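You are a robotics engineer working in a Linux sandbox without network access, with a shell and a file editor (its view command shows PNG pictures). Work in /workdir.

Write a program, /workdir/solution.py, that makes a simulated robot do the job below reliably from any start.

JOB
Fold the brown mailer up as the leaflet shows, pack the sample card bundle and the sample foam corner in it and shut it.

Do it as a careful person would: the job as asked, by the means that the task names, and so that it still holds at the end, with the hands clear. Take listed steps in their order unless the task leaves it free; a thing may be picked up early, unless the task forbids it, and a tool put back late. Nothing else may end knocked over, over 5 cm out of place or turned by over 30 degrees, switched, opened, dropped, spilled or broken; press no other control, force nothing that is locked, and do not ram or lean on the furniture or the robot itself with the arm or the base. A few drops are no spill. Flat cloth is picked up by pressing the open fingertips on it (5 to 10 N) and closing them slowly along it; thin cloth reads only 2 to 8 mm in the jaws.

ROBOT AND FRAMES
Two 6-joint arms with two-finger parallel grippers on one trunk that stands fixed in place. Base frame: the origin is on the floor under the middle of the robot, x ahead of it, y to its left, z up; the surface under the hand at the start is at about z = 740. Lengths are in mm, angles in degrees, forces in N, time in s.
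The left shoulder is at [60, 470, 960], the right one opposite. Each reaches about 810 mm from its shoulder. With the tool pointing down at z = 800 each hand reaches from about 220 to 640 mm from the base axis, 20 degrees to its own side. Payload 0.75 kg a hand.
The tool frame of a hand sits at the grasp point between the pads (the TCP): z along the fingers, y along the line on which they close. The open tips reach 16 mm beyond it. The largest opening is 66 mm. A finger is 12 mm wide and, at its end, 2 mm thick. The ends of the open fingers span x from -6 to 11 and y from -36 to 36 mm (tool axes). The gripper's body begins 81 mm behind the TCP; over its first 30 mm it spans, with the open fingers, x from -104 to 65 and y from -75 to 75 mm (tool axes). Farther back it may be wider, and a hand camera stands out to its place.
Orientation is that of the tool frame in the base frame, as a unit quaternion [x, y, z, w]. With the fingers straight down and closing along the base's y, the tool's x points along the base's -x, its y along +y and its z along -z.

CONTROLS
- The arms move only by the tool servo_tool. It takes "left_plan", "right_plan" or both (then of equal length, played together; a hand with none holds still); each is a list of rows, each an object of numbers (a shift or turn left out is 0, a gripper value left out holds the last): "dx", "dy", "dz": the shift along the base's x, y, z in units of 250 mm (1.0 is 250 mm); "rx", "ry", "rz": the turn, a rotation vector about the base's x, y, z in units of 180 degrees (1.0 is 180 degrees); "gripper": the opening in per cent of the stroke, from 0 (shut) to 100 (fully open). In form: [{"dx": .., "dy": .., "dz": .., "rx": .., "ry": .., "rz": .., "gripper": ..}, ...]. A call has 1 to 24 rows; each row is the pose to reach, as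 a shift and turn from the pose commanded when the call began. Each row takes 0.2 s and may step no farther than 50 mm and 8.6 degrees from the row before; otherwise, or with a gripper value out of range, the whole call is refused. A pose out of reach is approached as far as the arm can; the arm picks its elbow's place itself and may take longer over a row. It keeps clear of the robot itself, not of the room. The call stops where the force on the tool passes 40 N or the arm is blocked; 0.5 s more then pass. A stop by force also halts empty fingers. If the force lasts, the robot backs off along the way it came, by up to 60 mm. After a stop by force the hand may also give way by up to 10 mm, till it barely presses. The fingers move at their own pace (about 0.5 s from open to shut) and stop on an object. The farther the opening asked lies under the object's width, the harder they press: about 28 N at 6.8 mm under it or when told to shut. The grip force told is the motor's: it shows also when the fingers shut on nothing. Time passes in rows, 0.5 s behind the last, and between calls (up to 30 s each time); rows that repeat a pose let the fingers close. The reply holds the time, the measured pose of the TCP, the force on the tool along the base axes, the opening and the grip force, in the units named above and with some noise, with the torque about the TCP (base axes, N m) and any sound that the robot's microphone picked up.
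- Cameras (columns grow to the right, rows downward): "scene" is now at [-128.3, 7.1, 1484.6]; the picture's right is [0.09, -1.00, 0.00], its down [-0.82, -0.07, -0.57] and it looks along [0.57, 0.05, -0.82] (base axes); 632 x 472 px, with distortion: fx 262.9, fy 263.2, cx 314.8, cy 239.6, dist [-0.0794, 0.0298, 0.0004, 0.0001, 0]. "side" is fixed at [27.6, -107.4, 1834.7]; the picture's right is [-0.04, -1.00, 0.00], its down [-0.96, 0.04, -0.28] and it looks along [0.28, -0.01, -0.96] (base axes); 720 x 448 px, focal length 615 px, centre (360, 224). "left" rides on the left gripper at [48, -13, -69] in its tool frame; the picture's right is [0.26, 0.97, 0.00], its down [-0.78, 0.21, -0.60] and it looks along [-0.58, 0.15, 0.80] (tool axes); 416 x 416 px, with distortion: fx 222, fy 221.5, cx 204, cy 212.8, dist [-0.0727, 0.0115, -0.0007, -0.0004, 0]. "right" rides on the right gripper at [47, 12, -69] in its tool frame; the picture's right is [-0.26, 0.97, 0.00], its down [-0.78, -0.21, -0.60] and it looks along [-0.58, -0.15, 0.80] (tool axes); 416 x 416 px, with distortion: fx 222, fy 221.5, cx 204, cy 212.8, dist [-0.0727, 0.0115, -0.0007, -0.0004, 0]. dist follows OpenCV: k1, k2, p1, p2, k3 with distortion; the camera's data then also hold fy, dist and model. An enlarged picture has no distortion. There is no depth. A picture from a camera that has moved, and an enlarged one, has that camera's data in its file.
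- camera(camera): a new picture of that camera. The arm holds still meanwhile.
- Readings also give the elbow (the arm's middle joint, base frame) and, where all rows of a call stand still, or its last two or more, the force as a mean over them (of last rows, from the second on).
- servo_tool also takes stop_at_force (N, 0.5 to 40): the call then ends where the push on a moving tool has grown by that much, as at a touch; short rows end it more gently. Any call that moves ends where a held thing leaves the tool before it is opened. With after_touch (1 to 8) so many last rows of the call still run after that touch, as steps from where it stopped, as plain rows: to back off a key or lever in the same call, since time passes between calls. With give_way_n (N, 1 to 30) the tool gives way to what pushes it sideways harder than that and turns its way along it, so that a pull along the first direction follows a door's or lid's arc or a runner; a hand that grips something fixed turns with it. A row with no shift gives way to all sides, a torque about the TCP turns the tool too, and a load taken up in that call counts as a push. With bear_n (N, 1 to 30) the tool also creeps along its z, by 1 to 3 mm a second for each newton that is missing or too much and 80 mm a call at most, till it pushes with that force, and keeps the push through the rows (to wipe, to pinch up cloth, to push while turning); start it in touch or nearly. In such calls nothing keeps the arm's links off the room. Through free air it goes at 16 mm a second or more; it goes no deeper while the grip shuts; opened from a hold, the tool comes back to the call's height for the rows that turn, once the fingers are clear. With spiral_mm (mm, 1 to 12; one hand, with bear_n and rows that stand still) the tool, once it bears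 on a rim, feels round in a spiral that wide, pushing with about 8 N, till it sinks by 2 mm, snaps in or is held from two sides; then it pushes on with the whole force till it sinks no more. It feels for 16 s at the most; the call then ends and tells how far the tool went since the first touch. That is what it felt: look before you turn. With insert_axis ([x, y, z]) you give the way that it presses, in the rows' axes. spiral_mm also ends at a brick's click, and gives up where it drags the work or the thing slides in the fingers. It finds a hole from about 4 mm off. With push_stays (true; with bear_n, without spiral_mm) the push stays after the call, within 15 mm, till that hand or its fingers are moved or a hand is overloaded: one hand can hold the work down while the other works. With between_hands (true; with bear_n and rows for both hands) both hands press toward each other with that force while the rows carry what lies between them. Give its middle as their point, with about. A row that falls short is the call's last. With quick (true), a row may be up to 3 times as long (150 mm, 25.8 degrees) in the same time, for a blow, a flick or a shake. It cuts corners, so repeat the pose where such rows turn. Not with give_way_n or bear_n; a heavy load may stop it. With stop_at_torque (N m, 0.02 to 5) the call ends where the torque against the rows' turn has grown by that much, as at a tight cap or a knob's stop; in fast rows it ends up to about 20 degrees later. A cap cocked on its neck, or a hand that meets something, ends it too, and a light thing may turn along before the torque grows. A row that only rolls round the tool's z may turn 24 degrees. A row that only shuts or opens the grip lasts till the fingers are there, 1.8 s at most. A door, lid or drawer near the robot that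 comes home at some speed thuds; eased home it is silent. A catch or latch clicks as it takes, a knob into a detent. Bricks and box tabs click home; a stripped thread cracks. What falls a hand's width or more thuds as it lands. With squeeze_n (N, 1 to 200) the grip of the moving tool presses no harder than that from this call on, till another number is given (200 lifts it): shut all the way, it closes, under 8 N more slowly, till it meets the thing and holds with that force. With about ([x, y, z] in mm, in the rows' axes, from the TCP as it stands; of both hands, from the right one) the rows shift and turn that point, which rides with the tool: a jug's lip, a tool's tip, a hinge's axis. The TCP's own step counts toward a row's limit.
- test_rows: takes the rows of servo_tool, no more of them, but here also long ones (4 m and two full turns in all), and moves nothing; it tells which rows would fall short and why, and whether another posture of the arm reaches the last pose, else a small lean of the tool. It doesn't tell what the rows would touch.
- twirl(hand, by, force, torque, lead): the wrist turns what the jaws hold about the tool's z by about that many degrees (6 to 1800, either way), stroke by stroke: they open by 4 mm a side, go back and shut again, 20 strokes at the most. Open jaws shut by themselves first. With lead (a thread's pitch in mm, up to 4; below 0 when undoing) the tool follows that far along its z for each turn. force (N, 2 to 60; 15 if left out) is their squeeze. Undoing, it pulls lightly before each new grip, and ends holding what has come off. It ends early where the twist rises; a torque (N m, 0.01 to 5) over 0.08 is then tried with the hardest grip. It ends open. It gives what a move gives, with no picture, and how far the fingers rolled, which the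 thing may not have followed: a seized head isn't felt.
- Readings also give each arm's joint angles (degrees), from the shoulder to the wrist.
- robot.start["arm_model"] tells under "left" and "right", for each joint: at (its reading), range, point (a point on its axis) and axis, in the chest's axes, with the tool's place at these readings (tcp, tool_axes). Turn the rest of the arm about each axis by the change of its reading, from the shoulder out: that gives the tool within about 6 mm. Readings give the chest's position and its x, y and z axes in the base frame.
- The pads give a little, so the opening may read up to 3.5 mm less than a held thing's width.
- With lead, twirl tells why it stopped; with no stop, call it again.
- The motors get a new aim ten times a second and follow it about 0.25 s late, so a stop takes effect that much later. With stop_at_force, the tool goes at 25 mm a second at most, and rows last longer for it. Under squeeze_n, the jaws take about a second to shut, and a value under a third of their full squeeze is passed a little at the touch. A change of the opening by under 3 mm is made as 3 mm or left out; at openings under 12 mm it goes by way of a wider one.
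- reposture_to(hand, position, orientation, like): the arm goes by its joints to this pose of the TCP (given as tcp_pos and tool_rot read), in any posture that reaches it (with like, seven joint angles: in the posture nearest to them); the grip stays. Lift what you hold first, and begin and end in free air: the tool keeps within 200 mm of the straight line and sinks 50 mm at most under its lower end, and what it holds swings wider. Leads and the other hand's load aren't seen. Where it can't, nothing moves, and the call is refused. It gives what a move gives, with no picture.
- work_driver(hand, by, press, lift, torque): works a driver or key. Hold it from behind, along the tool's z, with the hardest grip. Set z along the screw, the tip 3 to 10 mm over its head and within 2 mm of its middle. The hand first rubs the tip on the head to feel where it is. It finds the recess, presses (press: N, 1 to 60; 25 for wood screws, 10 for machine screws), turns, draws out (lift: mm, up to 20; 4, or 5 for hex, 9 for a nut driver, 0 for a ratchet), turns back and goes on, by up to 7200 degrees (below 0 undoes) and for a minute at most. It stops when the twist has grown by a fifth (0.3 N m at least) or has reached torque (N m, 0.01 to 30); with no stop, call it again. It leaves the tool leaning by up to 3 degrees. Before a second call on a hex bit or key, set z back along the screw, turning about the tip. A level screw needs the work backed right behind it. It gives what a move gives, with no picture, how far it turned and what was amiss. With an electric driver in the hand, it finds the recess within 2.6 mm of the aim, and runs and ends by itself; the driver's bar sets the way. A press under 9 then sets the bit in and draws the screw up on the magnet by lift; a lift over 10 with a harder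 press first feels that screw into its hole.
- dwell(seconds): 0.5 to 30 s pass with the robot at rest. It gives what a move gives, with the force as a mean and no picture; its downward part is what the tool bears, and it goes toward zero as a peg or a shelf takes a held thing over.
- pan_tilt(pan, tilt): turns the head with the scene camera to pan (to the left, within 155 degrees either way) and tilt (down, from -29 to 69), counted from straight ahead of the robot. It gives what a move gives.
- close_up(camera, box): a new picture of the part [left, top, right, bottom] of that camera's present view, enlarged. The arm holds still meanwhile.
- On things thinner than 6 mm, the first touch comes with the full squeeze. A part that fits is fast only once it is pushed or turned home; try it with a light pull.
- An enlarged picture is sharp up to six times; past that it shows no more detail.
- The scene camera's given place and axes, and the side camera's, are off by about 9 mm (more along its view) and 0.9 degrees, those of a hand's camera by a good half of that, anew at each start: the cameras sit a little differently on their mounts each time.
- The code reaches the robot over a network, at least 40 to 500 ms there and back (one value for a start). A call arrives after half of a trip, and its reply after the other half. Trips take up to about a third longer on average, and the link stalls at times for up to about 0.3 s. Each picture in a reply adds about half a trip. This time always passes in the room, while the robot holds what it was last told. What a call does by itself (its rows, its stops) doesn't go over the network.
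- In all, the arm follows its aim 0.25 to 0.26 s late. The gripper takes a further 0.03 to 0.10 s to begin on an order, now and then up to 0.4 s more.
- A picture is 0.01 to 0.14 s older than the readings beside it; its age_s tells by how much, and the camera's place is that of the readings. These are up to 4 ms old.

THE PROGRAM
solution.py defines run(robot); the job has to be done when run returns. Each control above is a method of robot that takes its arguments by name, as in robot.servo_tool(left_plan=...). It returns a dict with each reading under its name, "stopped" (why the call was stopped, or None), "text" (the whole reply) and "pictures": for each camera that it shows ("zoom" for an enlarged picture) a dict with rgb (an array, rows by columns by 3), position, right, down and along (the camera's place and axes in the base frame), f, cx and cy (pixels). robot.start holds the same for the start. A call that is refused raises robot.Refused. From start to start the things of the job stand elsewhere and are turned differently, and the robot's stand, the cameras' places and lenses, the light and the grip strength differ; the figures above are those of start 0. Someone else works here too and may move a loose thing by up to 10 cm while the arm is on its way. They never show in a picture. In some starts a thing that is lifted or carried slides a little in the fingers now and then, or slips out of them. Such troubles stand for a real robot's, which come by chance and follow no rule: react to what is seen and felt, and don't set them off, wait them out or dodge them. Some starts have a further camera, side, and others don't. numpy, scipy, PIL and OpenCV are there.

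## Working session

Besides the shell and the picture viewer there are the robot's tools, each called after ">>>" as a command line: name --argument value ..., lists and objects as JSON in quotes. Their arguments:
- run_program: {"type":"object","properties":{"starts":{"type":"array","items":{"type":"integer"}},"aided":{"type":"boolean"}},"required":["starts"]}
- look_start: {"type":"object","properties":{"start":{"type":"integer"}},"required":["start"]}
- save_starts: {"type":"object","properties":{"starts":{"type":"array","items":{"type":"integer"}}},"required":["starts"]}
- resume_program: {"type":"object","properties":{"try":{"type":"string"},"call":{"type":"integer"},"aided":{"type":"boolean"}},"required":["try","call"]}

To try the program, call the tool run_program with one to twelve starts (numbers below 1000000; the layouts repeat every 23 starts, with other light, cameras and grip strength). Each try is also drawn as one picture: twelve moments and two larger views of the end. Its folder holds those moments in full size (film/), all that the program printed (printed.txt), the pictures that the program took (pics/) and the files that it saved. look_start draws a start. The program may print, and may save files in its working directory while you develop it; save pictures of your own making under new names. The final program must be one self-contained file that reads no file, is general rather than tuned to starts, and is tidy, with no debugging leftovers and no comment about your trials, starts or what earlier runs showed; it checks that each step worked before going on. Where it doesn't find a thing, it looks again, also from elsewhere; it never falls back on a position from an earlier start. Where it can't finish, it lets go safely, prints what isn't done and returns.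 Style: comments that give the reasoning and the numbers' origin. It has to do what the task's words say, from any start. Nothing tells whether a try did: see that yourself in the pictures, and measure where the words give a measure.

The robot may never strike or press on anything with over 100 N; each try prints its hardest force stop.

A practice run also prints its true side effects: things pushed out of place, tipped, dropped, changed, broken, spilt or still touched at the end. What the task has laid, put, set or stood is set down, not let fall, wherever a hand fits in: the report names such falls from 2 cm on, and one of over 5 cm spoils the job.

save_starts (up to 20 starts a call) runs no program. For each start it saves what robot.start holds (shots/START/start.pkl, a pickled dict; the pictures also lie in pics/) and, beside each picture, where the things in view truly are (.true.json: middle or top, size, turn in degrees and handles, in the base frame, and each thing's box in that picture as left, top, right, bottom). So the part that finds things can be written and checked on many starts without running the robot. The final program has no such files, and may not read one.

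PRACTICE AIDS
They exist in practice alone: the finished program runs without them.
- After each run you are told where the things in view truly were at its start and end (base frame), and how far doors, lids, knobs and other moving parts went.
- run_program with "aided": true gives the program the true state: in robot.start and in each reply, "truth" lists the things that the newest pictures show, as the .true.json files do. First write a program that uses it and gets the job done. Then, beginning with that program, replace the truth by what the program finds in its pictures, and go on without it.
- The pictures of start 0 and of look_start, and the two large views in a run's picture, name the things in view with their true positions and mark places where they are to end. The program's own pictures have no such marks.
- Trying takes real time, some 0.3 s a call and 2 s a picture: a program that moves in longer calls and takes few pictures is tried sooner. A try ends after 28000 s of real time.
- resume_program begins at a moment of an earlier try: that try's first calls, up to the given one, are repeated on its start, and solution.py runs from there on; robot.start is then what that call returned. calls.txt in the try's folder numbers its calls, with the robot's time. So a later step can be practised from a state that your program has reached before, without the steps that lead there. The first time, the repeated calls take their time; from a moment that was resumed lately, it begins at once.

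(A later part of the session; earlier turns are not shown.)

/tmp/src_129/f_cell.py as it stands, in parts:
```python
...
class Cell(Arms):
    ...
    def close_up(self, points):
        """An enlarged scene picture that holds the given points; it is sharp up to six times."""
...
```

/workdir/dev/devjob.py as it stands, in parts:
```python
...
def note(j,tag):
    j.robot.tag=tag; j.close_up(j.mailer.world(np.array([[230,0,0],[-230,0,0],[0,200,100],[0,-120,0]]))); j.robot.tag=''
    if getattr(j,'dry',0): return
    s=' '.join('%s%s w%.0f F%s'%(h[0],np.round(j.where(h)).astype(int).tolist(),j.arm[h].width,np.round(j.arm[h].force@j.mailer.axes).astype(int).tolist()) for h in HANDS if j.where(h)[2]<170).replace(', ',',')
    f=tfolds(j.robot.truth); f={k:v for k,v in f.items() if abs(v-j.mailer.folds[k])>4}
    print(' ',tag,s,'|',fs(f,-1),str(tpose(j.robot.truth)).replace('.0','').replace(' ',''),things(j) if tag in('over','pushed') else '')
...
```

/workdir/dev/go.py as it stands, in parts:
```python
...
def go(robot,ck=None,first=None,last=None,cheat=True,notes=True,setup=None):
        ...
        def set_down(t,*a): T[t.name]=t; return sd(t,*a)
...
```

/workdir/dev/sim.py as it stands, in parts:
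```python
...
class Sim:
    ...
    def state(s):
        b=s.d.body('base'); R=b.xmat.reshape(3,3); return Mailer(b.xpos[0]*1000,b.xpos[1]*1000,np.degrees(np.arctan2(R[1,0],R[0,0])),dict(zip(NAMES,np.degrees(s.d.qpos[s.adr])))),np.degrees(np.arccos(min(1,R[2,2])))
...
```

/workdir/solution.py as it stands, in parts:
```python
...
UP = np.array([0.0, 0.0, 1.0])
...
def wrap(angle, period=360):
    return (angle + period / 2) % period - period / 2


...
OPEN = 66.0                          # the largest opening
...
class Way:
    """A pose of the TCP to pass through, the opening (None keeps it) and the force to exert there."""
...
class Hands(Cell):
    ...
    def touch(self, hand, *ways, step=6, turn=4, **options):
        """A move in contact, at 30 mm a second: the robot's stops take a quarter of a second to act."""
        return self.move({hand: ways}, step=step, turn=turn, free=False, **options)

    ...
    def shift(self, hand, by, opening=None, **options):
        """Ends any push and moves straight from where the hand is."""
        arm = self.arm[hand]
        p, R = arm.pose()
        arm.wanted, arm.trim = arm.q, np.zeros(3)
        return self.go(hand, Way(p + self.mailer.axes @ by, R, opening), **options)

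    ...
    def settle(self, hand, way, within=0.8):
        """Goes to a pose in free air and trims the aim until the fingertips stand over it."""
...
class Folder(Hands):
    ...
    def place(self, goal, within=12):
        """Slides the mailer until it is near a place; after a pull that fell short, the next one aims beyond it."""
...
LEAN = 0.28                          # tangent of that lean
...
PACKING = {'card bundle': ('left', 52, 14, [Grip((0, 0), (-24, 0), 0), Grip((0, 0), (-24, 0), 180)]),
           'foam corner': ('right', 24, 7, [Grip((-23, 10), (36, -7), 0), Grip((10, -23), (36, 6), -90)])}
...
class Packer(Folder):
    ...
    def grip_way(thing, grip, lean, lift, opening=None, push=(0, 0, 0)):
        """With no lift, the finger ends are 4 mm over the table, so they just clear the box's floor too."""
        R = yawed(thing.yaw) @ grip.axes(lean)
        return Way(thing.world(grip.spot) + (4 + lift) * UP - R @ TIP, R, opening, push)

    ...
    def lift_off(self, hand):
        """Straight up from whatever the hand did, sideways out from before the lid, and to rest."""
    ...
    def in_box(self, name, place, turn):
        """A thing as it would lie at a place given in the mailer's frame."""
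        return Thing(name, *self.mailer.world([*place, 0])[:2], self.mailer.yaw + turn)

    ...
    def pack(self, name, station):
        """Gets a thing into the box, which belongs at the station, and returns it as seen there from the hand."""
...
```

```bash
cd /workdir; ls runs | tail -12; sed -n 530,560p runs/130_start719/calls.txt | cut -c1-220; cat dev/go.py; cat dev/n.sh; cat src/d_arm.py
```

```text
130_start718
130_start719
130_start720
130_start721
130_start722
130_start723
130_start724
130_start725
130_start726
131_start719
132_start719
133_start719
530 977.2 s camera
531 978.2 s servo_tool
532 979.0 s servo_tool
533 980.4 s servo_tool
534 981.9 s servo_tool
535 982.0 s close_up
536 986.6 s servo_tool
537 987.6 s servo_tool
538 988.9 s servo_tool
539 989.8 s servo_tool
540 990.8 s servo_tool
541 992.6 s servo_tool
542 998.1 s servo_tool
543 999.6 s servo_tool
544 1000.4 s reposture_to
545 1000.5 s close_up
546 1000.8 s close_up
547 1001.5 s close_up
548 1007.1 s servo_tool
549 1008.7 s servo_tool
550 1010.5 s servo_tool
551 1011.3 s servo_tool
552 1011.3 s camera
553 1012.7 s servo_tool
554 1014.5 s servo_tool
555 1015.5 s servo_tool
556 1016.9 s servo_tool
557 1018.1 s servo_tool
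558 1018.2 s camera
559 1019.1 s servo_tool
560 1020.9 s servo_tool
from devjob import *
from coll import *
import traceback
def go(robot,ck=None,first=None,last=None,cheat=True,notes=True,setup=None):
    if ck: ck='/workdir/runs/%s/ck_%s.pkl'%tuple(ck.split(':'))
    j=begin(robot,Job,ck); D=getattr(j,'dry',0); j.cheat=cheat
    out=sys.stdout
    if not D: sys.stdout=open('notes.txt','w',buffering=1)
    if not notes: j.note=lambda t:0; j.foot=lambda h,t:0
    if D:
        st=int(os.environ.get('ST',12)); watch(j,os.environ.get('PAN','') or False)
        L=glob.glob('/workdir/runs/084_start%d/log.pkl'%st)
        if L: p=[p for k,p in pickle.load(open(L[0],'rb')) if p['tag']=='all'][0]; v=View(p).moved(p['scene_error'])
        else: v=View(pickle.load(open('/workdir/shots/%d/start.pkl'%st,'rb'))['pictures']['scene'])
        v=View(v.data,white_balance(v)).at(v.position,v.axes); m0=search_mailer(v,Mailer(350,0,0),range(0,360,4),260)
        j.room=Room(v,m0); T={n:find_thing(v,n,np.array([450,0,0]),(230,540)) for n in PACKING}
        if not ck: j.mailer=m0
        j.confirm=lambda:0; j.look_among=lambda o,m:(j.look(o[0]),True)[1]; j.is_flush=lambda v:True; j.survey_lid=lambda e:drysurvey(j,e); j.find=lambda n:T[n]; j.hand_view=lambda h:0; j.holds=lambda n:True; j.say=lambda *a:(a[0] in('park','load','TROUBLE','slide')) and say(j,*a)
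        import lib; lib.find_thing=lambda v,n,*a,**k:T[n]
        sd=j.set_down
        def set_down(t,*a): T[t.name]=t; return sd(t,*a)
        j.set_down=set_down
    if setup: setup(j)
    S=[(n,f) for n,_,f in j.steps()]; names=[n for n,_ in S]
    if ck and not first: first=names[names.index(ck.split('ck_')[1][:-4])+1]
    try:
        for n,f in S[names.index(first or 'cal'):names.index(last or 'shut')+1]:
            f(); check(j,n)
            if D: print('==',n)
            if n=='shut': print('DONE',file=out)
    except Failed as e: print('FAILED',e); print('FAILED',e,file=out); D or j.back_off()
    except Exception: traceback.print_exc(file=out)
    finally: sys.stdout=out; end(j)
    return j
def drysurvey(j,e):
    j.swing(right=j.way([265, -10, 300], aim([-0.15, 0, -1], [1, 0, 0]), OPEN)); j.rest('right'); f=dict(e)
    if e.get('left wing',0)>90: f['flap']=64
    if not e: f.update(lid=4,flap=30)
    if 'flap' in e:
        j.nshut=getattr(j,'nshut',0)+1; f.update([{},dict(lid=45,flap=30),dict(lid=78,flap=92),dict(lid=90)][j.nshut])
    j.mailer=j.mailer.but(f); print('survey',f)
def guard(j):
    f=j.fold_front_ear
    def g(h):
        f(h); v=tf(j,'front',(0,-70,30),100); print('   front after ear',v,tf.__globals__['fs'](tfolds(j.robot.truth)))
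        if v<74 or tfolds(j.robot.truth).get(h+' front ear',90)<60: raise Failed('front %.0f'%v)
    if not getattr(j,'dry',0): j.fold_front_ear=g
def pick_ck(robot,cks):
    """Chooses among checkpoints 'try:ck' the one whose joint readings fit robot.start."""
    def dist(c):
        r=pickle.load(open('/workdir/runs/%s/ck_%s.pkl'%tuple(c.split(':')),'rb'))['reply']
        return sum(np.abs(np.array(r[h+'_joint angles'])-robot.start[h+'_joint angles']).sum() for h in HANDS)+abs(r['time']-robot.start['time'])/10
    return min(cks,key=dist)
def multi(robot,jobs,**k):
    c=pick_ck(robot,list(jobs)); print('ck',c); return go(robot,c,*jobs[c],cheat=False,**k)
#!/bin/bash
# notes of the last run, or of run $1 (e.g. 109_start3); $2 = width
d=$(ls -d /workdir/runs/${1:-}* | tail -1); [ -d /workdir/runs/$1 -a -n "$1" ] && d=/workdir/runs/$1
sed 's/ (the readings are from after the stop)//; s/; the commanded pose is now the measured one//' $d/notes.txt | cut -c1-${2:-175}
# ---------------------------------------------------------------- the arms
JOINTS = [0, 1, 3, 4, 5, 6]          # the third of the seven readings is a fixed joint
OPEN = 66.0                          # the largest opening
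TIP = np.array([2.5, 0.0, 16.0])     # middle between the finger ends, in the tool frame
# The soft joints as measured on this kind of arm: degrees of give for each N m, and the usual size of three causes of
# lag with how much they vary: a constant, a sag for each N m of gravity, and friction. The lag is refined on the way.
GIVE = np.radians([0.75, 0.26, 0.27, 0.7, 0.55, 0.7])
USUAL_LAG = np.radians([[0, 0, 0.25], [0.35, 0.09, 0.6], [0, 0.19, 0.55], [0, 0.4, 0.23], [0, 0.3, 0.25], [0, 0, 0.38]])
LAG_SPREAD = np.radians([0.3, 0.05, 0.12])
LAG_NOISE = np.radians(0.25)


class Way:
    """A pose of the TCP to pass through, the opening (None keeps it) and the force to exert there."""

    def __init__(self, p, R, opening=None, push=(0, 0, 0)):
        self.p, self.R, self.opening, self.push = np.asarray(p, float), R, opening, np.asarray(push, float)


class Arm:
    """One arm's kinematics, the errors of its readings, and how its soft joints lag behind their command."""

    def __init__(self, hand, start):
        model, chest = start['arm_model'][hand], np.array(start['chest position']) - TABLE
        self.hand = hand
        self.rest = np.radians(np.array(model['at'])[JOINTS])
        self.limits = np.radians(np.array(model['range'])[JOINTS])
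        self.points = np.array(model['point'])[JOINTS] + chest
        self.axes = np.array([unit(a) for a in np.array(model['axis'])[JOINTS]])
        self.tcp = np.array(model['tcp']) + chest
        self.tool = Rotation.from_matrix(np.array(model['tool_axes']).T).as_matrix()
        self.errors = np.zeros(18)       # joint zeros; shift and turn of the arm's foot; the same of its camera
        self.mount = None                # the camera in the tool frame, once it is calibrated
        self.lag_terms, self.lag_doubt = USUAL_LAG.copy(), np.array([np.diag(LAG_SPREAD ** 2)] * 6)
        self.read(start)
        self.wanted, self.command = self.q, self.q
        self.heading = np.zeros(6)       # the sense in which each joint last moved, from -1 to 1
        self.synced = False              # whether the command is known absolutely, not just from a reading
        self.opening, self.push = OPEN, np.zeros(3)
        self.trim = np.zeros(3)          # a local correction of the aim
        self.trail = []                  # the commands and openings since the hand was last in free air

    def read(self, reply):
        self.q = np.radians(np.array(reply[self.hand + '_joint angles'])[JOINTS])
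        self.force = np.array(reply[self.hand + '_force'])
        self.width = reply[self.hand + '_gripper_width']

    def chain(self, q):
        """TCP, tool axes, joint places and joint axes as the robot itself reckons them."""
        R, t, points, axes = np.eye(3), np.zeros(3), [], []
        for point, axis, angle in zip(self.points, self.axes, q - self.rest):
            points.append(R @ point + t)
            axes.append(R @ axis)
            Q = spin(axis * angle)
            R, t = R @ Q, t + R @ (point - Q @ point)
        return R @ self.tcp + t, R @ self.tool, np.array(points), np.array(axes)

    def pose(self, q=None, errors=None):
        """The true TCP and tool axes at these joint readings."""
        errors = self.errors if errors is None else errors
        p, R = self.chain((self.q if q is None else q) + errors[:6])[:2]
        Q = spin(errors[9:12])
        return self.points[1] + errors[6:9] + Q @ (p - self.points[1]), Q @ R

    def solve(self, p, R, q, limited=True):
        """Joint readings near q for a true pose, by damped least squares, or None where it is out of reach."""
        for _ in range(40):
            p1, R1 = self.pose(q)
            miss = np.r_[p - p1, 200 * turn_between(R1, R)]      # 200 mm: from the wrist to the TCP
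            if np.abs(miss).max() < 0.05:
                return q if not limited or ((q > self.limits[:, 0]) & (q < self.limits[:, 1])).all() else None
            tcp, _, points, axes = self.chain(q + self.errors[:6])
            J = np.r_[np.cross(axes, tcp - points).T, 200 * axes.T]
            step = np.linalg.solve(J.T @ J + 4 * np.eye(6), J.T @ miss)
            q = q + step * min(1, 0.4 / np.abs(step).max())
        return None

    def posture(self, p, R, bend=1):
        """The posture for a pose: elbow up, and the wrist bent downward (1) or upward (-1)."""
        away = p - self.points[0]
        waist = np.arctan2(away[1], away[0]) * np.sign(self.axes[0, 2])
        q = self.solve(p, R, np.r_[waist, np.radians([10, 100, 0, 70, 0])], limited=False)
        if q is None:
            return None
        if wrap(q[4], 2 * np.pi) * bend < 0:
            q = q * [1, 1, 1, 1, -1, 1] + [0, 0, 0, np.pi, 0, np.pi]
        return self.solve(p, R, wrap(q, 2 * np.pi))

    def load(self, q):
        """Gravity's torque on the joints, from rough link masses (kg); only its change with posture matters."""
        p, R, points, axes = self.chain(q)
        masses = ((0.8, 1, 0.3 * points[1] + 0.7 * points[2]), (0.55, 2, 0.4 * points[2] + 0.6 * points[3]),
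                  (0.4, 3, 0.4 * points[3] + 0.6 * points[4]), (0.85, 5, p - 110 * R[:, 2]))
        torque = np.zeros(6)
        for mass, last, centre in masses:
            torque[:last + 1] += mass * (axes * np.cross(centre - points, [0, 0, -0.00981])).sum(1)[:last + 1]
        return torque

    def lag_causes(self, q, heading):
        """What the lag terms multiply; the shoulder's friction grows with its load."""
        load = self.load(q)
        return np.c_[np.ones(6), load, -heading * np.array([1, 0.08 + 0.142 * abs(load[1]), 1, 1, 1, 1])]

    def lag(self, q, heading):
        """Reading minus command in free air, for joints that last moved in the given senses."""
        return (self.lag_terms * self.lag_causes(q, heading)).sum(1)

    def learn(self, joints):
        """Refines the lag terms of these joints with the lag now read (a Kalman update)."""
        causes = self.lag_causes(self.q, self.heading)
        surprise = self.q - self.command - self.lag(self.q, self.heading)
        for k in np.flatnonzero(joints):
            gain = self.lag_doubt[k] @ causes[k] / (causes[k] @ self.lag_doubt[k] @ causes[k] + LAG_NOISE ** 2)
            self.lag_terms[k] += gain * np.clip(surprise[k], -3 * LAG_NOISE, 3 * LAG_NOISE)
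            self.lag_doubt[k] -= np.outer(gain, causes[k] @ self.lag_doubt[k])

    def lead(self, q, push):
        """How far the joints must be commanded beyond q for the fingertips to exert a force."""
        p, R, points, axes = self.chain(q)
        return GIVE * (np.cross(axes, p + R @ TIP - points) @ push) / 1000

    def push_lost(self):
        """The robot may end a hard push without a word: the hand is still in its place but reads next to no force."""
        hard, slack = np.linalg.norm(self.push) > 18, self.force @ -self.push < 0.3 * self.push @ self.push
        return hard and slack and np.linalg.norm(self.pose()[0] - self.pose(self.wanted)[0]) < 12


def between(pose0, pose1, step, turn, least=1):
    """Evenly spaced poses after pose0 up to pose1, at most step mm and turn degrees apart."""
    (p0, R0), (p1, R1) = pose0, pose1
    v = turn_between(R0, R1)
    n = int(max(1, least, np.ceil(np.linalg.norm(p1 - p0) / step), np.ceil(np.degrees(np.linalg.norm(v)) / turn)))
    return [(p0 + (p1 - p0) * i / n, spin(v * i / n) @ R0) for i in range(1, n + 1)]


class Arms:
    """Moves both arms along true poses; each joint is commanded ahead by its sag and friction."""

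    def __init__(self, robot):
        self.robot = robot
        self.arm = {hand: Arm(hand, robot.start) for hand in HANDS}
        self.clicks = 0                  # how many have been heard
        self.stopped = ''                # why the last move ended early
        self.patience = np.inf           # how many more stops the present step may meet
        self.order = list(HANDS)         # the hand that moved last comes first

    def take(self, reply):
        """Takes in the readings of a reply."""
        self.clicks += str(reply.get('heard', '')).count('click')
        for arm in self.arm.values():
            arm.read(reply)
        return reply

    def reposture(self, hand, p, R, bend=1):
        """Goes to a pose by the robot's own joint move; after this the command is known in absolute terms."""
        arm = self.arm[hand]
        q = arm.posture(p, R, bend)
        if q is None:
            raise Blocked(f'the {hand} arm does not reach {np.round(p + TABLE)}')
        command = q - arm.lag(q, 0)
        p, R = arm.chain(command)[:2]
        try:
            self.take(self.robot.reposture_to(hand=hand, position=(p + TABLE).tolist(),
                                              orientation=Rotation.from_matrix(R).as_quat().tolist(),
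                                              like=np.insert(np.degrees(command), 2, 0).tolist()))
        except self.robot.Refused as reason:
            raise Blocked(f'the {hand} arm finds no way to {np.round(p + TABLE)}') from reason
        arm.command, arm.wanted, arm.synced = command, q, True
        arm.push, arm.trim, arm.trail = np.zeros(3), np.zeros(3), []

    def rows(self, commands):
        """Rows for the first commands, as many as one call takes, and how many commands are done after each.

        A call has up to 24 rows of at most 50 mm and 8.6 degrees, in units of 250 mm and half a turn.
        """
        plans, done = {hand: [] for hand in commands}, []
        begin = last = {hand: self.arm[hand].chain(self.arm[hand].command)[:2] for hand in commands}
        for i in range(max(map(len, commands.values()))):
            now = {hand: path[min(i, len(path) - 1)] for hand, path in commands.items()}
            poses = {hand: self.arm[hand].chain(q)[:2] for hand, (q, _) in now.items()}
            steps = {hand: between(last[hand], poses[hand], 49, 8.5) for hand in commands}
            count = max(map(len, steps.values()))
            if len(done) + count > 24:
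                break
            for hand, (p0, R0) in begin.items():
                for p, R in steps[hand] + steps[hand][-1:] * (count - len(steps[hand])):
                    values = np.r_[(p - p0) / 250, turn_between(R0, R) / np.pi]
                    plans[hand].append(dict(zip(('dx', 'dy', 'dz', 'rx', 'ry', 'rz'), values.tolist())))
                    if now[hand][1] is not None:
                        plans[hand][-1]['gripper'] = float(100 * now[hand][1] / OPEN)
            done += [i] * (count - 1) + [i + 1]
            last = poses
        return {hand + '_plan': plan for hand, plan in plans.items()}, done

    def reset(self, moving):
        """An overload resets the commands of both arms; returns what makes a still hand take up its push again."""
        still = {hand: [(arm.command, None)] * 2 for hand, arm in self.arm.items() if hand not in moving}
        for arm in self.arm.values():
            arm.command, arm.synced = arm.q - arm.lag(arm.q, 0), False
        return still

    def play(self, commands, carrying=False, **options):
        """Sends lists of (joint command, opening); returns False if the robot was stopped on the way."""
        moving = list(commands)
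        if any(arm.push_lost() for arm in self.arm.values()):
            self.say('PUSH LOST')
            commands = commands | self.reset(moving)
        while True:
            plans, done = self.rows(commands)
            reply = self.take(self.robot.servo_tool(**plans, **options))
            stopped, short = reply['stopped'], re.search(r'(left|right) hand out of reach.*', reply['text'])
            row = re.search(r'row (\d+)', stopped or (short[0] if short else ''))
            count = max(1, done[min(int(row[1]), len(done)) - 1] if row else done[-1])
            for hand, path in commands.items():
                arm = self.arm[hand]
                for command, opening in path[:count]:
                    arm.command, arm.opening = command, arm.opening if opening is None else opening
                    arm.trail.append((arm.command, arm.opening))
            if short and not stopped:
                # The robot ends a call at a row that it cannot reach, and its command is then a little off ours.
                self.say('SHORT', short[0][50:])
                for hand in moving:
                    arm = self.arm[hand]
                    arm.wanted, arm.synced = arm.q, arm.synced and hand != short[1]
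                self.stopped = short[0]
                return False
            if not stopped and count >= max(map(len, commands.values())):
                return True
            commands = {hand: path[count:] or path[-1:] for hand, path in commands.items()}
            if not stopped:
                continue
            still = self.reset(moving)
            commands |= still
            # A panel that slides along the fingers is also reported as a lost load; that is no reason to stop.
            if carrying or 'left the tool' not in stopped:
                for hand in moving:
                    self.arm[hand].wanted, self.arm[hand].push = self.arm[hand].q, np.zeros(3)
                if still:
                    self.play(still)
                self.stopped = stopped
                return False

    def move(self, ways, step=40, turn=7, free=True, steady=False, **options):
        """Moves hands through lists of Ways, in rows of step mm and turn degrees; False if it was stopped.

        free says that nothing is touched, and steady that the arm is to stand still while the fingers move.
        """
        commands, ends = {}, {}
        for hand, way in ways.items():
            arm, commands[hand] = self.arm[hand], []
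            q, heading, push, travel = arm.wanted, arm.heading, arm.push, np.zeros(6)
            last, goal = arm.pose(q), q + arm.lead(q, push)
            for point in way:
                p, next_push = point.p + arm.trim, point.push
                # A push grows by 4 N a row at most, so that the lagging arm lands softly.
                poses = between(last, (p, point.R), step, turn, np.ceil(np.abs(next_push - push).max() / 4))
                for pose, force in zip(poses, np.linspace(push, next_push, len(poses) + 1)[1:]):
                    q = arm.solve(*pose, q)
                    if q is None:
                        raise Blocked(f'the {hand} arm does not reach {np.round(pose[0] + TABLE)}')
                    change = q + arm.lead(q, force) - goal
                    goal = goal + change
                    # The lead against friction changes sides gradually, so that a joint at rest is not shaken.
                    heading = heading if steady else np.clip(heading + change / np.radians(0.08), -1, 1)
                    travel = np.where(travel * change >= 0, travel, 0) + change
                    commands[hand].append((goal - arm.lag(q, heading), point.opening))
                last, push = (p, point.R), next_push
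            ends[hand] = q, heading, push, travel
        self.order.sort(key=lambda hand: hand not in ways)
        if not self.play(commands, **options):
            self.patience -= 1
            if self.patience < 0:
                raise Blocked(f'the {self.order[0]} hand is blocked')
            return False
        for hand, (q, heading, push, travel) in ends.items():
            arm = self.arm[hand]
            arm.wanted, arm.heading, arm.push = q, heading, push
            if free and arm.synced and not push.any():
                # Only a joint that has run clear of its sticking range tells anything about its lag.
                arm.learn(np.abs(travel) > np.radians(0.7))
        return True

    def retreat(self):
        """Takes the hands back into free air the way they came, first the one that moved last.

        Jaws that have been open do not shut again on the way, or they might carry the mailer off.
        """
        for hand in self.order:
            arm = self.arm[hand]
            if len(arm.trail) > 1:
                places = np.array([arm.pose(q + arm.lag(q, 0))[0] for q, _ in arm.trail])
                here = np.linalg.norm(places - arm.pose()[0], axis=1).argmin()
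                commands, openings = zip(*arm.trail[here::-1])
                openings = np.maximum(openings, np.minimum(np.maximum.accumulate(openings), 20))
                self.play({hand: list(zip(commands, openings))}, squeeze_n=200)
                arm.wanted, arm.push, arm.trail = arm.q, np.zeros(3), []
```

```bash
cd /workdir; ls -d runs/*/ck_left.pkl | tail -20; for d in $(ls runs/*/ck_left.pkl | tail -8); do dd=$(dirname $d); echo $dd $(grep -h '^CK' $dd/notes.txt | tr '\n' ' '); done; cat src/e_find.py | sed -n 1,400p
```

```text
runs/114_start13/ck_left.pkl
runs/114_start17/ck_left.pkl
runs/114_start22/ck_left.pkl
runs/114_start3/ck_left.pkl
runs/114_start4/ck_left.pkl
runs/114_start6/ck_left.pkl
runs/114_start7/ck_left.pkl
runs/114_start8/ck_left.pkl
runs/115_start0/ck_left.pkl
runs/115_start10/ck_left.pkl
runs/115_start12/ck_left.pkl
runs/115_start13/ck_left.pkl
runs/115_start15/ck_left.pkl
runs/115_start16/ck_left.pkl
runs/115_start18/ck_left.pkl
runs/115_start21/ck_left.pkl
runs/115_start22/ck_left.pkl
runs/115_start3/ck_left.pkl
runs/115_start4/ck_left.pkl
runs/115_start8/ck_left.pkl
runs/115_start15 CK cal 50 CK space 88 CK back 188 CK front 254 CK ears 362 CK right 452 CK left 536 CK packed 628 CK wings 727 CK shut 763
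runs/115_start16 CK cal 50 CK space 74 CK back 192 CK front 285 CK ears 392 CK right 492 CK left 574 CK packed 678 CK wings 773 CK shut 811
runs/115_start18 CK cal 50 CK space 75 CK back 203 CK front 326 CK ears 433 CK right 526 CK left 598 CK packed 702 CK wings 800 CK shut 837
runs/115_start21 CK cal 50 CK space 92 CK back 193 CK front 275 CK ears 382 CK right 476 CK left 559 CK packed 644 CK wings 740 CK shut 776
runs/115_start22 CK cal 50 CK space 72 CK back 185 CK front 270 CK ears 377 CK right 470 CK left 544 CK packed 649 CK wings 747 CK shut 783
runs/115_start3 CK cal 50 CK space 75 CK back 187 CK front 263 CK ears 370 CK right 464 CK left 535 CK packed 622 CK wings 717 CK shut 762
runs/115_start4 CK cal 50 CK space 91 CK back 194 CK front 275 CK ears 382 CK right 475 CK left 547 CK packed 632 CK wings 729 CK shut 764
runs/115_start8 CK cal 50 CK space 72 CK back 177 CK front 256 CK ears 363 CK right 458 CK left 529 CK packed 616 CK wings 713 CK shut 748
# ---------------------------------------------------------------- finding things
TABLE_TINT = -0.082                  # how brown the table top is in white light
DECK_X, DECK_Z = 185, 93             # front edge and top of the robot's own deck
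THICK = 17.0                         # height of both things to be packed
BLUE, CARD, WHITE = (85, 110, 140), (170, 135, 90), (215, 215, 210)


def table_map(view, image, xs, ys, height=0.0):
    """An image of the view laid out on a level plane: rows follow xs, columns follow ys."""
    grid = np.stack([*np.meshgrid(xs, ys, indexing='ij'), np.full((len(xs), len(ys)), height)], -1)
    pixels = view.project(grid)
    return sample(image, pixels) * (view.inside(pixels) if image.ndim == 2 else view.inside(pixels)[..., None])


def white_balance(view):
    """Gains for red, green and blue that take out a camera's colour cast, judged by the blue table top."""
    tint = np.percentile(table_map(view, view.brown, np.arange(250, 550, 5), np.arange(-350, 350, 5)), 25)
    change = (TABLE_TINT - tint) / 0.57              # red and blue make up 0.57 of brown's denominator
    return 1 + change, 1, 1 - change


def search_mailer(view, guess, turns, reach):
    """Coarse place of the mailer: its silhouette is slid and turned over a map of brown (+1) and not brown (-1)."""
    cell, half = 4.0, 100
    count = int(reach / cell) + half
    xs, ys = (middle + cell * np.arange(-count, count + 1) for middle in (guess.x, guess.y))
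    evidence = table_map(view, view.evidence(), xs, ys)
    evidence[xs < DECK_X + 30] = 0                   # the deck hides the near part
    best, rim = (-np.inf, None), np.ones((9, 9), np.uint8)
    for turn in turns:
        shape = np.zeros((2 * half + 1, 2 * half + 1), np.uint8)
        for outline in Mailer(guess.x, guess.y, guess.yaw + turn, guess.folds).outlines():
            rays = outline - view.position
            corners = (view.position - rays * view.position[2] / rays[:, 2:])[:, :2] - [guess.x, guess.y]
            cv2.fillPoly(shape, [np.round(corners[:, ::-1] / cell + half).astype(np.int32)], 1)
        # A rim of the opposite sign keeps the shape from settling inside something larger, such as the door.
        weights = 2.0 * shape - cv2.dilate(shape, rim)
        if guess.boxed:                              # neither the contents nor the lid count
            toward_lid = cell * np.tensordot(yawed(guess.yaw + turn)[:2, 1], np.indices(shape.shape) - half, 1)
            weights = (weights - cv2.erode(shape, rim)) * (toward_lid < 60)
            weights /= np.abs(weights).sum()
        scores = cv2.matchTemplate(evidence, weights.astype(np.float32), cv2.TM_CCORR)
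        _, score, _, (column, row) = cv2.minMaxLoc(scores)
        if score > best[0]:
            best = (score, Mailer(xs[row + half], ys[column + half], wrap(guess.yaw + turn), guess.folds))
    return best[1]


def fit_mailer(view, guess, folds=None, slack=10.0):
    """Fits the place (off by about slack mm) and the creases in folds (name: expected error) to a view."""
    folds = folds or {}

    def changed(x):
        return Mailer(guess.x + x[0], guess.y + x[1], guess.yaw + x[2],
                      guess.folds | {name: guess.folds[name] + d for name, d in zip(folds, x[3:])})

    reaches = [max(4, round(slack * view.scale(guess) * k)) for k in (2, 2, 1.2, 0.7)] + [4, 4]
    return changed(fit_outline(lambda x: (view, changed(x)), [slack, slack, slack / 3, *folds.values()], reaches)[0])


def fit_scene_camera(view, blank):
    """The shift and turn of the scene camera, whose mount is off by about 9 mm and a degree, that fit the blank."""
    return fit_outline(lambda x: (view.moved(x), blank), [12] * 3 + [0.02] * 3, (30, 30, 20, 12, 8, 5, 4))


def fit_lid(views, box):
    """The folds of the lid and of what hangs on it whose silhouettes agree best with some views: coarse, then fine."""
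    maps = [view.evidence() / view.scale(box) ** 2 for view in views]

    def merit(mailer):
        """In mm^2; where the pictures cannot tell, 2 mm^2 for each degree keep a fold as expected."""
        agreed = sum(float((view.covered(mailer.outlines()) * evidence).sum()) for view, evidence in zip(views, maps))
        return agreed - 2 * sum(abs(mailer.folds[name] - box.folds[name]) for name in carried('lid')[1:])

    best = box
    for lids, flaps in ((range(-12, 91, 6), range(0, 106, 15)), (range(-4, 5, 2), range(-10, 11, 5))):
        lid, flap = (0, 0) if best is box else (best.folds['lid'], best.folds['flap'])
        best = max((best.but({'lid': min(lid + a, 91), 'flap': flap + b}) for a in lids for b in flaps), key=merit)
        for wing in ('left wing', 'right wing'):
            best = max((best.but({wing: angle}) for angle in (box.folds[wing], *range(-20, 71, 10))), key=merit)
    return best


def hull_of(mask, least):
    """Convex outline, as rows and columns, of those patches of a map that have at least so many cells."""
    patches = cv2.findContours(cv2.morphologyEx(mask.astype(np.uint8), cv2.MORPH_OPEN, np.ones((3, 3), np.uint8)),
                               cv2.RETR_EXTERNAL, cv2.CHAIN_APPROX_SIMPLE)[0]
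    patches = [patch for patch in patches if cv2.contourArea(patch) > least]
    return cv2.convexHull(np.vstack(patches))[:, 0, ::-1].copy() if patches else np.zeros((1, 2), np.int32)


def depth_in(outline, points):
    """How far each point lies inside a polygon (below zero: outside)."""
    outline, points = np.asarray(outline, np.float32), np.atleast_2d(points)[:, :2]
    return np.array([cv2.pointPolygonTest(outline, (float(x), float(y)), True) for x, y in points])


# The gripper's rail, its two cameras, the wrist and the roots of the fingers, each as the least and the greatest
# corner of a box in the tool frame.
HAND_BOXES = np.array([[(-25, -77, -110), (25, 77, -81)], [(30, -30, -105), (68, 30, -62)],
                       [(-104, -23, -150), (-25, 23, -95)], [(-30, -30, -220), (30, 30, -110)],
                       [(-18, -20, -81), (23, 20, -30)]], float)
HAND_CORNERS = np.array([corner for box in HAND_BOXES for corner in itertools.product(*box.T)])


def off_hand(way, points):
    """Least distance of some points from the body of a hand."""
    local = ((points - way.p) @ way.R)[:, None]
    return np.linalg.norm(np.maximum(HAND_BOXES[:, 0] - local, local - HAND_BOXES[:, 1]).clip(0), axis=2).min()


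class Room:
    """The table top and the leaflet that stands on it, as outlines from above."""

    def __init__(self, view, blank):
        cell, origin = 5.0, np.array([180.0, -800.0])
        xs, ys = origin[0] + cell * np.arange(160), origin[1] + cell * np.arange(320)
        brown, robot = table_map(view, view.brown, xs, ys), table_map(view, view.robot, xs, ys)
        blue = brown < 0.55 * TABLE_TINT
        table = cv2.boxPoints(cv2.minAreaRect(hull_of(blue, 400)))
        bare = cv2.fillConvexPoly(np.zeros(blue.shape, np.uint8), np.int32(table[:, ::-1]), 1)
        for outline in blank.outlines():
            corners = (outline[:, :2] - origin) / cell
            cv2.fillPoly(bare, [np.int32(corners[:, ::-1].round())], 0)
        # The leaflet is what covers the table without being blue or brown and is larger than the foam corner.
        white = (cv2.erode(bare, np.ones((9, 9))) > 0) & (np.abs(brown - 0.035) < 0.06) & (robot < 0.5)
        self.table, self.leaflet = origin + cell * table, origin + cell * hull_of(white & (xs > 250)[:, None], 250)

    def off_leaflet(self, points):
        """Distance of points from the leaflet, which leans back by a fifth of its height."""
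        points = np.atleast_2d(points)
        away = points[:, :2] / np.linalg.norm(points[:, :2], axis=1, keepdims=True)
        return -depth_in(self.leaflet, points[:, :2] - 0.2 * points[:, 2:] * away).max()

    def clearance(self, way):
        """How far a hand stays from the leaflet and from the robot's deck."""
        corners = way.p + HAND_CORNERS @ way.R.T
        return min(self.off_leaflet(corners), (corners[:, ::2] - [DECK_X, DECK_Z]).max(1).min())

    def misfit(self, view, mailer):
        """The area in cm^2, within 45 mm of the mailer's silhouette, where picture and model clearly disagree."""
        scale, shape = view.scale(mailer), view.covered(mailer.outlines())
        table, leaflet = (view.covered([outline @ np.eye(2, 3)]) for outline in (self.table, self.leaflet))
        outside, inside = (cv2.distanceTransform(mask, cv2.DIST_L2, 3) / scale for mask in (1 - shape, shape))
        extra = (outside > 5) & (outside < 45) & (table > leaflet) & (view.brown > 0.09)
        missing = (inside > 5) & (view.brown < 0.5 * TABLE_TINT)
        return ((extra | missing) & (view.robot < 0.1)).sum() / (10 * scale) ** 2


def block(x0, x1, y0, y1):
    return np.array([(x0, y0), (x1, y0), (x1, y1), (x0, y1)], float)


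# Each thing from above, as coloured blocks: brown cards with two white bands, and a white L.
LOOKS = {'card bundle': [(block(-25, 25, -45, 45), (160, 110, 55)), (block(-26.5, 26.5, 12.3, 30.5), WHITE),
                         (block(-26.5, 26.5, -18.2, 0), WHITE)],
         'foam corner': [(block(-35, 35, -35, -11), WHITE), (block(-35, -11, -35, 35), WHITE)]}


class Thing:
    """One of the things to be packed, where it lies, and how well the picture matched it (1 at best)."""

    def __init__(self, name, x, y, yaw, match=1.0):
        self.name, self.middle, self.yaw, self.match = name, np.array([x, y, 0.0]), yaw, match

    def world(self, point):
        return np.asarray(point, float) @ yawed(self.yaw).T + self.middle

    def corners(self):
        flat = np.vstack([corners for corners, _ in LOOKS[self.name]])
        return self.world(np.c_[flat, np.zeros(len(flat))])


def hues(rgb):
    """How brown a picture is, with just a little of how bright: this hardly changes in the hand's own shadow."""
    bright = rgb.sum(2) + 60
    return np.dstack([(rgb[..., 0] - rgb[..., 2]) / bright, 0.07 * np.log(bright)])


def match_thing(view, name, near, reach, cell, yaws, top=THICK, ground=BLUE, looks=np.asarray):
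    """Slides and turns a drawing of the thing over a map of the plane of its top face, and compares their looks."""
    half = int(62 / cell)                            # the bundle's half diagonal and a rim of 10 mm
    counts = [int(r / cell) + half for r in reach]
    xs, ys = (middle + cell * np.arange(-count, count + 1) for middle, count in zip(near, counts))
    scale = view.data['f'] / np.linalg.norm(view.position - [*near[:2], top])
    image = table_map(view, cv2.GaussianBlur(view.rgb, (0, 0), max(0.3, 0.4 * cell * scale)), xs, ys, top)
    seen = table_map(view, 1 - view.robot, xs, ys, top) > 0.5
    best = Thing(name, *near[:2], 0, 0.0)
    if seen.mean() < 0.2:
        return best
    image = looks(np.where(seen[..., None], image, np.median(image[seen], 0)))
    foot = (view.position - near)[:2] * THICK / (view.position[2] - top + THICK)     # where its darker sides show
    for yaw in yaws:
        drawing = np.full((2 * half + 1, 2 * half + 1, 3), ground, np.uint8)
        for shade, shifts in ((0.55, (0, foot)), (1, (0,))):
            for corners, colour in LOOKS[name]:
                points = np.vstack([corners @ yawed(yaw)[:2, :2].T + shift for shift in shifts]) / cell + half
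                hull = cv2.convexHull(np.round(16 * points[:, ::-1]).astype(np.int32))
                cv2.fillConvexPoly(drawing, hull, [shade * c for c in colour], cv2.LINE_AA, 4)
        drawing = looks(cv2.GaussianBlur(drawing.astype(np.float32), (0, 0), 0.8))
        scores = cv2.matchTemplate(image, drawing, cv2.TM_CCOEFF_NORMED)
        _, score, _, (column, row) = cv2.minMaxLoc(np.nan_to_num(scores))
        if score > best.match:
            best = Thing(name, xs[row + half], ys[column + half], yaw, score)
    return best


def find_thing(view, name, near, reach, **options):
    """The best match within reach (along x and y) of a point: to 3 mm and 8 degrees, then to 1 mm and 1.5 degrees."""
    thing = match_thing(view, name, near, reach, 3, range(0, 360, 8), **options)
    return match_thing(view, name, thing.middle, (9, 9), 1, thing.yaw + np.arange(-9, 9.1, 1.5), **options)


def finger_corner(side, width):
    """The corner of a finger end that stands out farthest in the hand's picture, in the tool frame."""
    return np.array([6.5, side * (width / 2 + 0.9), 17.3])


def find_finger_corner(view, guess, side):
    """The outermost point of the black finger near the expected pixel, to a quarter of a pixel."""
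    (x, y), half = np.round(guess).astype(int), 36
    patch = cv2.resize(view.bright[y - half:y + half, x - half:x + half], None, fx=4, fy=4)
    dark = (patch < 0.45 * np.percentile(patch, [5, 75]).sum()).astype(np.uint8)
    count, labels, stats, _ = cv2.connectedComponentsWithStats(dark)
    if count < 2:
        return guess
    rows, columns = np.nonzero(labels == 1 + stats[1:, cv2.CC_STAT_AREA].argmax())
    i = (-rows - side * 0.5 * columns).argmax()
    return (np.array([columns[i], rows[i]]) + 0.5) / 4 - 0.5 + [x - half, y - half]
```

```bash
cd /workdir; cat dev/lib.py | head -30; cat > dev/r1.py <<'EOF'
from go import *
def drop_over(j, name='card bundle', dx=0):
    """dev: lets the thing fall from the carrying height, as a slip would."""
    carry = j.carry; state = {'n': 0}
    def c(n, ways, step=25):
        if n == name and state['n'] == 0 and len(ways) == 2 and ways[0].p[2] > 60:
            state['n'] = 1; h = PACKING[n][0]
            w = Way(ways[1].p + j.mailer.axes @ [dx, 0, 0], ways[1].R)
            carry(n, [ways[0], w]); j.shift(h, 0 * UP, OPEN, free=False); j.shift(h, 0 * UP, 0, free=False)
            j.stopped = 'left the tool'; j.note('over'); return False
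        return carry(n, ways, step)
    j.carry = c
def t1(robot, ck):
    def setup(j):
        drop_over(j)
        def both():
            j.place(j.for_box); name = 'card bundle'
            t = j.pack(name, j.for_box); j.note('over')
            h, width, squeeze, grips = PACKING[name]
            g = min(grips, key=lambda g: abs(wrap(t.yaw - j.mailer.yaw - g.turn)))
            j.go(h, j.grip_way(t, g, LEAN, 90, width + 7))
            j.settle(h, j.grip_way(t, g, LEAN, 24, width + 7), 1.0)
            j.touch(h, j.grip_way(t, g, LEAN, 0)); j.note('over')
            j.touch(h, j.grip_way(t, g, LEAN, 0, 0), squeeze_n=squeeze); j.note('over')
            goal = j.in_box(name, g.place, g.turn)
            j.carry(name, [j.grip_way(t, g, LEAN, 12), j.grip_way(goal, g, LEAN, 12)]); j.note('over')
            print(j.set_down(goal, g, LEAN, width + 7)); j.shift(h, 75 * UP, step=20); j.note('over')
            j.lift_off(h)
        j.pack_both = both
    go(robot, ck, 'packed', 'packed', cheat=False, setup=setup)
EOF
printf "import sys; sys.path.insert(0,'/workdir/dev')\nfrom r1 import *\ndef run(robot): t1(robot,'115_start3:left')\n" > solution.py
```

```text
import glob,pickle,sys,time
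for _f in sorted(glob.glob('/workdir/src/*.py')): exec(compile(open(_f).read(),_f,'exec'))
np.set_printoptions(precision=1,suppress=True,linewidth=200)
```

>>> resume_program --try "115_start3" --call 535 --aided true

```text
start 3: the program ran to its end; ended at 1065 s after 72 calls; force stops 1, the hardest at 40 N; side effects: sample cards was dropped, not set down; sample card bundle was let fall 8 cm into its place; picture: runs/134_start3/film.png
truly, at the start (base frame, mm): brown mailer middle [372.0, 7.0, 741.0], turned -53.0 degrees; sample card bundle middle [593.0, 298.0, 748.0], turned -44.0 degrees; brown mailer inside top [375.0, 9.0, 743.0], turned -53.0 degrees; sample foam corner middle [356.0, -371.0, 748.0], turned -116.0 degrees; brown mailer right front ear middle [372.0, -137.0, 741.0], turned to -0.0 degrees (shut 90.0, open 0.0); brown mailer front wall middle [302.0, -46.0, 741.0], turned to 0.0 degrees (shut 90.0, open 0.0); brown mailer right outer wall middle [448.0, -93.0, 741.0], turned to -0.0 degrees (shut 90.0, open 0.0); brown mailer right wall top middle [469.0, -120.0, 741.0], turned to 0.0 degrees (shut 90.0, open 0.0); brown mailer right inner wall middle [489.0, -148.0, 741.0], turned to 0.0 degrees (shut 90.0, open 0.0); brown mailer left front ear middle [234.0, 46.0, 741.0], turned to -0.0 degrees (shut 90.0, open 0.0); brown mailer right back ear middle [511.0, -32.0, 741.0], turned to 0.0 degrees (shut 90.0, open 0.0); brown mailer back wall middle [442.0, 60.0, 741.0], turned to -0.0 degrees (shut 90.0, open 0.0); brown mailer left outer wall middle [297.0, 107.0, 741.0], turned to -0.0 degrees (shut 90.0, open 0.0); brown mailer left wall top middle [276.0, 135.0, 741.0], turned to 0.0 degrees (shut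 90.0, open 0.0)
truly, at the end (base frame, mm): brown mailer middle [345.0, 6.0, 741.0], turned -88.0 degrees; sample card bundle middle [335.0, 35.0, 751.0], turned -88.0 degrees; brown mailer inside top [349.0, 6.0, 743.0], turned -88.0 degrees; sample foam corner middle [356.0, -371.0, 748.0], turned -116.0 degrees; brown mailer left lid wing middle [404.0, 113.0, 860.0], turned to -2.4 degrees (shut 90.0, open 0.0); brown mailer right lid wing middle [409.0, -97.0, 860.0], turned to -1.4 degrees (shut 90.0, open 0.0); brown mailer left wall top middle [343.0, 96.0, 804.0], turned to 93.6 degrees (shut 90.0, open 0.0); brown mailer right wall top middle [348.0, -84.0, 804.0], turned to 93.6 degrees (shut 90.0, open 0.0); brown mailer left outer wall middle [343.0, 99.0, 773.0], turned to 89.6 degrees (shut 90.0, open 0.0); brown mailer left front ear middle [311.0, 95.0, 772.0], turned to 89.5 degrees (shut 90.0, open 0.0); brown mailer left inner wall middle [343.0, 92.0, 773.0], turned to 85.7 degrees (shut 90.0, open 0.0); brown mailer left back ear middle [374.0, 97.0, 772.0], turned to 89.5 degrees (shut 90.0, open 0.0); brown mailer right outer wall middle [348.0, -88.0, 773.0], turned to 89.6 degrees (shut 90.0, open 0.0); brown mailer right front ear middle [316.0, -85.0, 772.0], turned to 89.5 degrees (shut 90.0, open 0.0); brown mailer right inner wall middle [348.0, -80.0, 773.0], turned to 85.7 degrees (shut 90.0, open 0.0); brown mailer right back ear middle [380.0, -83.0, 772.0], turned to 89.5 degrees (shut 90.0, open 0.0)
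truly, parts that move: brown mailer right front ear turns from 90 (shut) to 0 (open) degrees: -0 at the start, -64.2 to 167.7 on the way, 89.5 at the end; brown mailer front wall turns from 90 (shut) to 0 (open) degrees: 0 at the start, 0 to 158 on the way, 89.4 at the end; brown mailer right outer wall turns from 90 (shut) to 0 (open) degrees: -0 at the start, -0 to 90.5 on the way, 89.6 at the end; brown mailer right wall top turns from 90 (shut) to 0 (open) degrees: 0 at the start, -0.8 to 95.1 on the way, 93.6 at the end; brown mailer right inner wall turns from 90 (shut) to 0 (open) degrees: 0 at the start, 0 to 130.3 on the way, 85.7 at the end; brown mailer left front ear turns from 90 (shut) to 0 (open) degrees: -0 at the start, -64.2 to 167 on the way, 89.5 at the end; brown mailer right back ear turns from 90 (shut) to 0 (open) degrees: 0 at the start, -3.2 to 158.8 on the way, 89.5 at the end; brown mailer back wall turns from 90 (shut) to 0 (open) degrees: -0 at the start, -0.5 to 128.5 on the way, 89.4 at the end
```

```bash
cd /workdir; cp /tmp/solution_129.py solution.py; dev/n.sh 134_start3
```

```text
    drag (-75, -24, 65) (75, -24, 65)
#545 look 344 10 -89 (-3 +1 -0 t0)  
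#546 look 344 10 -89 (-3 +1 -0 t0)  
    load card bundle 13.88
    pick card bundle [-1. -1.  0.] -1.5 0.94
    gripped 49.2 [-430.    68.4    3.5]
    down 49.2 [-205.    -2.3    5. ]
    pick card bundle [-3. -1.  0.] 1.25 0.92
    gripped 49.2 [-205.    -4.     2.5]
#568 look 344 10 -89 (-3 +1 -0 t0)  
  over l[-21,0,84] w42 F[-2,-2,0] | li=86 lid=-3 ri=86 [347,9,-89,0]  c[-22, 6, 11] yaw0 t0 f[381, 7, 8] yaw-27 t0
#579 look 344 10 -89 (-3 +1 -0 t0)  
    inspected [-22.8  13.3   0. ] -179.76 0.76
  over l[-22,-10,103] w66 F[-2,-1,0] | li=86 lid=-3 ri=86 [347,9,-89,0]  c[-22, 7, 11] yaw0 t0 f[381, 7, 8] yaw-27 t0
  over l[-24,13,6] w59 F[-2,-1,6] | li=86 lid=-3 ri=86 [347,9,-89,0]  c[-22, 7, 11] yaw0 t0 f[381, 7, 8] yaw-27 t0
  over l[-24,14,6] w49 F[-3,-2,5] | li=86 lid=-3 ri=86 [348,6,-89,0]  c[-23, 7, 11] yaw1 t0 f[381, 7, 8] yaw-27 t0
  over l[-24,0,14] w49 F[3,1,-2] | li=86 lid=-3 ri=86 [346,5,-89,0]  c[-23, -7, 21] yaw1 t0 f[381, 7, 8] yaw-27 t0
    down 49.2 [-25.5  -1.6   5.4]
True
  over l[-20,0,111] w59 F[1,0,-2] | li=86 lid=-3 ri=86 [345,6,-88,0]  c[-25, -8, 11] yaw1 t0 f[381, 7, 8] yaw-27 t0
CK packed 607
```

```bash
cd /workdir; cat > solution.py <<'EOF'
def run(robot):
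    def show(tag, r):
        t = robot.close_up(camera='scene', box=[230, 170, 390, 290]).get('truth') or []
        print(tag, r.get('stopped'), r.get('left_tcp_pos'), r.get('left_gripper_width'), r.get('left_grip_force'),
              [(x.get('centre'), x.get('yaw'), x.get('tilt')) for x in t if x['name'] == 'sample card bundle'])
    show('start', robot.servo_tool(left_plan=[dict(gripper=0)] * 4, squeeze_n=28))
    show('up', robot.servo_tool(left_plan=[dict(dz=21 * k / 250) for k in range(1, 5)]))
    for _ in range(4):
        show('across', robot.servo_tool(left_plan=[dict(dy=-22.6 * k / 250) for k in range(1, 3)]))
EOF
```

```text
(no output)
```

>>> resume_program --try "130_start719" --call 535 --aided true

```text
start 719: the program ran to its end; ended at 989 s after 12 calls; force stops 0; side effects: sample cards was dropped, not set down; sample card bundle was let fall 7 cm into its place; picture: runs/135_start719/film.png
truly, at the start (base frame, mm): brown mailer middle [331.0, 21.0, 741.0], turned -57.0 degrees; sample card bundle middle [296.0, 357.0, 748.0], turned -144.0 degrees; brown mailer inside top [334.0, 24.0, 743.0], turned -57.0 degrees; sample foam corner middle [429.0, -278.0, 748.0], turned -140.0 degrees; brown mailer left back ear middle [340.0, 165.0, 741.0], turned to 0.0 degrees (shut 90.0, open 0.0); brown mailer left outer wall middle [262.0, 126.0, 741.0], turned to -0.0 degrees (shut 90.0, open 0.0); brown mailer left wall top middle [243.0, 155.0, 741.0], turned to 0.0 degrees (shut 90.0, open 0.0); brown mailer left inner wall middle [225.0, 184.0, 741.0], turned to 0.0 degrees (shut 90.0, open 0.0); brown mailer left lid wing middle [420.0, 205.0, 741.0], turned to 0.0 degrees (shut 90.0, open 0.0); brown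 mailer back wall middle [405.0, 70.0, 741.0], turned to -0.0 degrees (shut 90.0, open 0.0); brown mailer right front ear middle [321.0, -122.0, 741.0], turned to -0.0 degrees (shut 90.0, open 0.0); brown mailer left front ear middle [195.0, 70.0, 741.0], turned to -0.0 degrees (shut 90.0, open 0.0); brown mailer lid middle [477.0, 117.0, 741.0], turned to -0.0 degrees (shut 90.0, open 0.0); brown mailer right outer wall middle [399.0, -83.0, 741.0], turned to -0.0 degrees (shut 90.0, open 0.0); brown mailer right wall top middle [418.0, -113.0, 741.0], turned to 0.0 degrees (shut 90.0, open 0.0); brown mailer right inner wall middle [437.0, -141.0, 741.0], turned to 0.0 degrees (shut 90.0, open 0.0)
truly, at the end (base frame, mm): brown mailer middle [348.0, 9.0, 741.0], turned -88.0 degrees; sample card bundle middle [347.0, 133.0, 748.0], turned -90.0 degrees; brown mailer inside top [352.0, 10.0, 743.0], turned -88.0 degrees; sample foam corner middle [418.0, -357.0, 748.0], turned -149.0 degrees; brown mailer left wall top middle [345.0, 100.0, 804.0], turned to 93.8 degrees (shut 90.0, open 0.0); brown mailer left inner wall middle [345.0, 96.0, 773.0], turned to 85.6 degrees (shut 90.0, open 0.0); brown mailer left outer wall middle [345.0, 103.0, 773.0], turned to 89.6 degrees (shut 90.0, open 0.0); brown mailer left lid wing middle [404.0, 116.0, 860.0], turned to -2.5 degrees (shut 90.0, open 0.0); brown mailer lid middle [406.0, 11.0, 859.0], turned to -0.9 degrees (shut 90.0, open 0.0); brown mailer front wall middle [291.0, 8.0, 773.0], turned to 89.4 degrees (shut 90.0, open 0.0); brown mailer back wall middle [404.0, 11.0, 773.0], turned to 89.4 degrees (shut 90.0, open 0.0); brown mailer tuck flap middle [408.0, 11.0, 942.0], turned to 0.1 degrees (shut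 90.0, open 0.0); brown mailer right wall top middle [350.0, -81.0, 804.0], turned to 93.8 degrees (shut 90.0, open 0.0); brown mailer right inner wall middle [350.0, -77.0, 773.0], turned to 85.6 degrees (shut 90.0, open 0.0); brown mailer right outer wall middle [350.0, -84.0, 773.0], turned to 89.6 degrees (shut 90.0, open 0.0); brown mailer right lid wing middle [410.0, -94.0, 860.0], turned to -1.4 degrees (shut 90.0, open 0.0)
truly, parts that move: brown mailer left back ear turns from 90 (shut) to 0 (open) degrees: 0 at the start, 0 to 0 on the way, 0 at the end; brown mailer left outer wall turns from 90 (shut) to 0 (open) degrees: -0 at the start, -0 to 89.6 on the way, 89.6 at the end; brown mailer left wall top turns from 90 (shut) to 0 (open) degrees: 0 at the start, 0 to 93.8 on the way, 93.8 at the end; brown mailer left inner wall turns from 90 (shut) to 0 (open) degrees: 0 at the start, 0 to 85.6 on the way, 85.6 at the end; brown mailer left lid wing turns from 90 (shut) to 0 (open) degrees: 0 at the start, -2.5 to 0 on the way, -2.5 at the end; brown mailer back wall turns from 90 (shut) to 0 (open) degrees: -0 at the start, -0 to 89.4 on the way, 89.4 at the end; brown mailer right front ear turns from 90 (shut) to 0 (open) degrees: -0 at the start, -0 to -0 on the way, -0 at the end; brown mailer left front ear turns from 90 (shut) to 0 (open) degrees: -0 at the start, -0 to -0 on the way, -0 at the end
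start None [339.3, 217.5, 757.1] 49.1 23.3 [([344.0, 215.0, 748.0], -89.0, 0)]
up None [334.8, 222.7, 830.8] 49.1 22.9 [([340.0, 221.0, 822.0], -89.0, 2)]
across None [337.0, 176.7, 836.9] 49.1 23.4 [([343.0, 174.0, 828.0], -90.0, 1)]
across None [337.4, 131.4, 837.5] 50.2 0.1 [([343.0, 129.0, 812.0], -90.0, 4)]
across stopped in row 1 (left hand): the held thing left the tool; the commanded pose is now the measured one [337.3, 125.0, 837.0] 0.0 17.0 [([347.0, 133.0, 748.0], -90.0, 0)]
across None [338.4, 83.6, 837.2] 0.0 17.4 [([347.0, 133.0, 748.0], -90.0, 0)]
```

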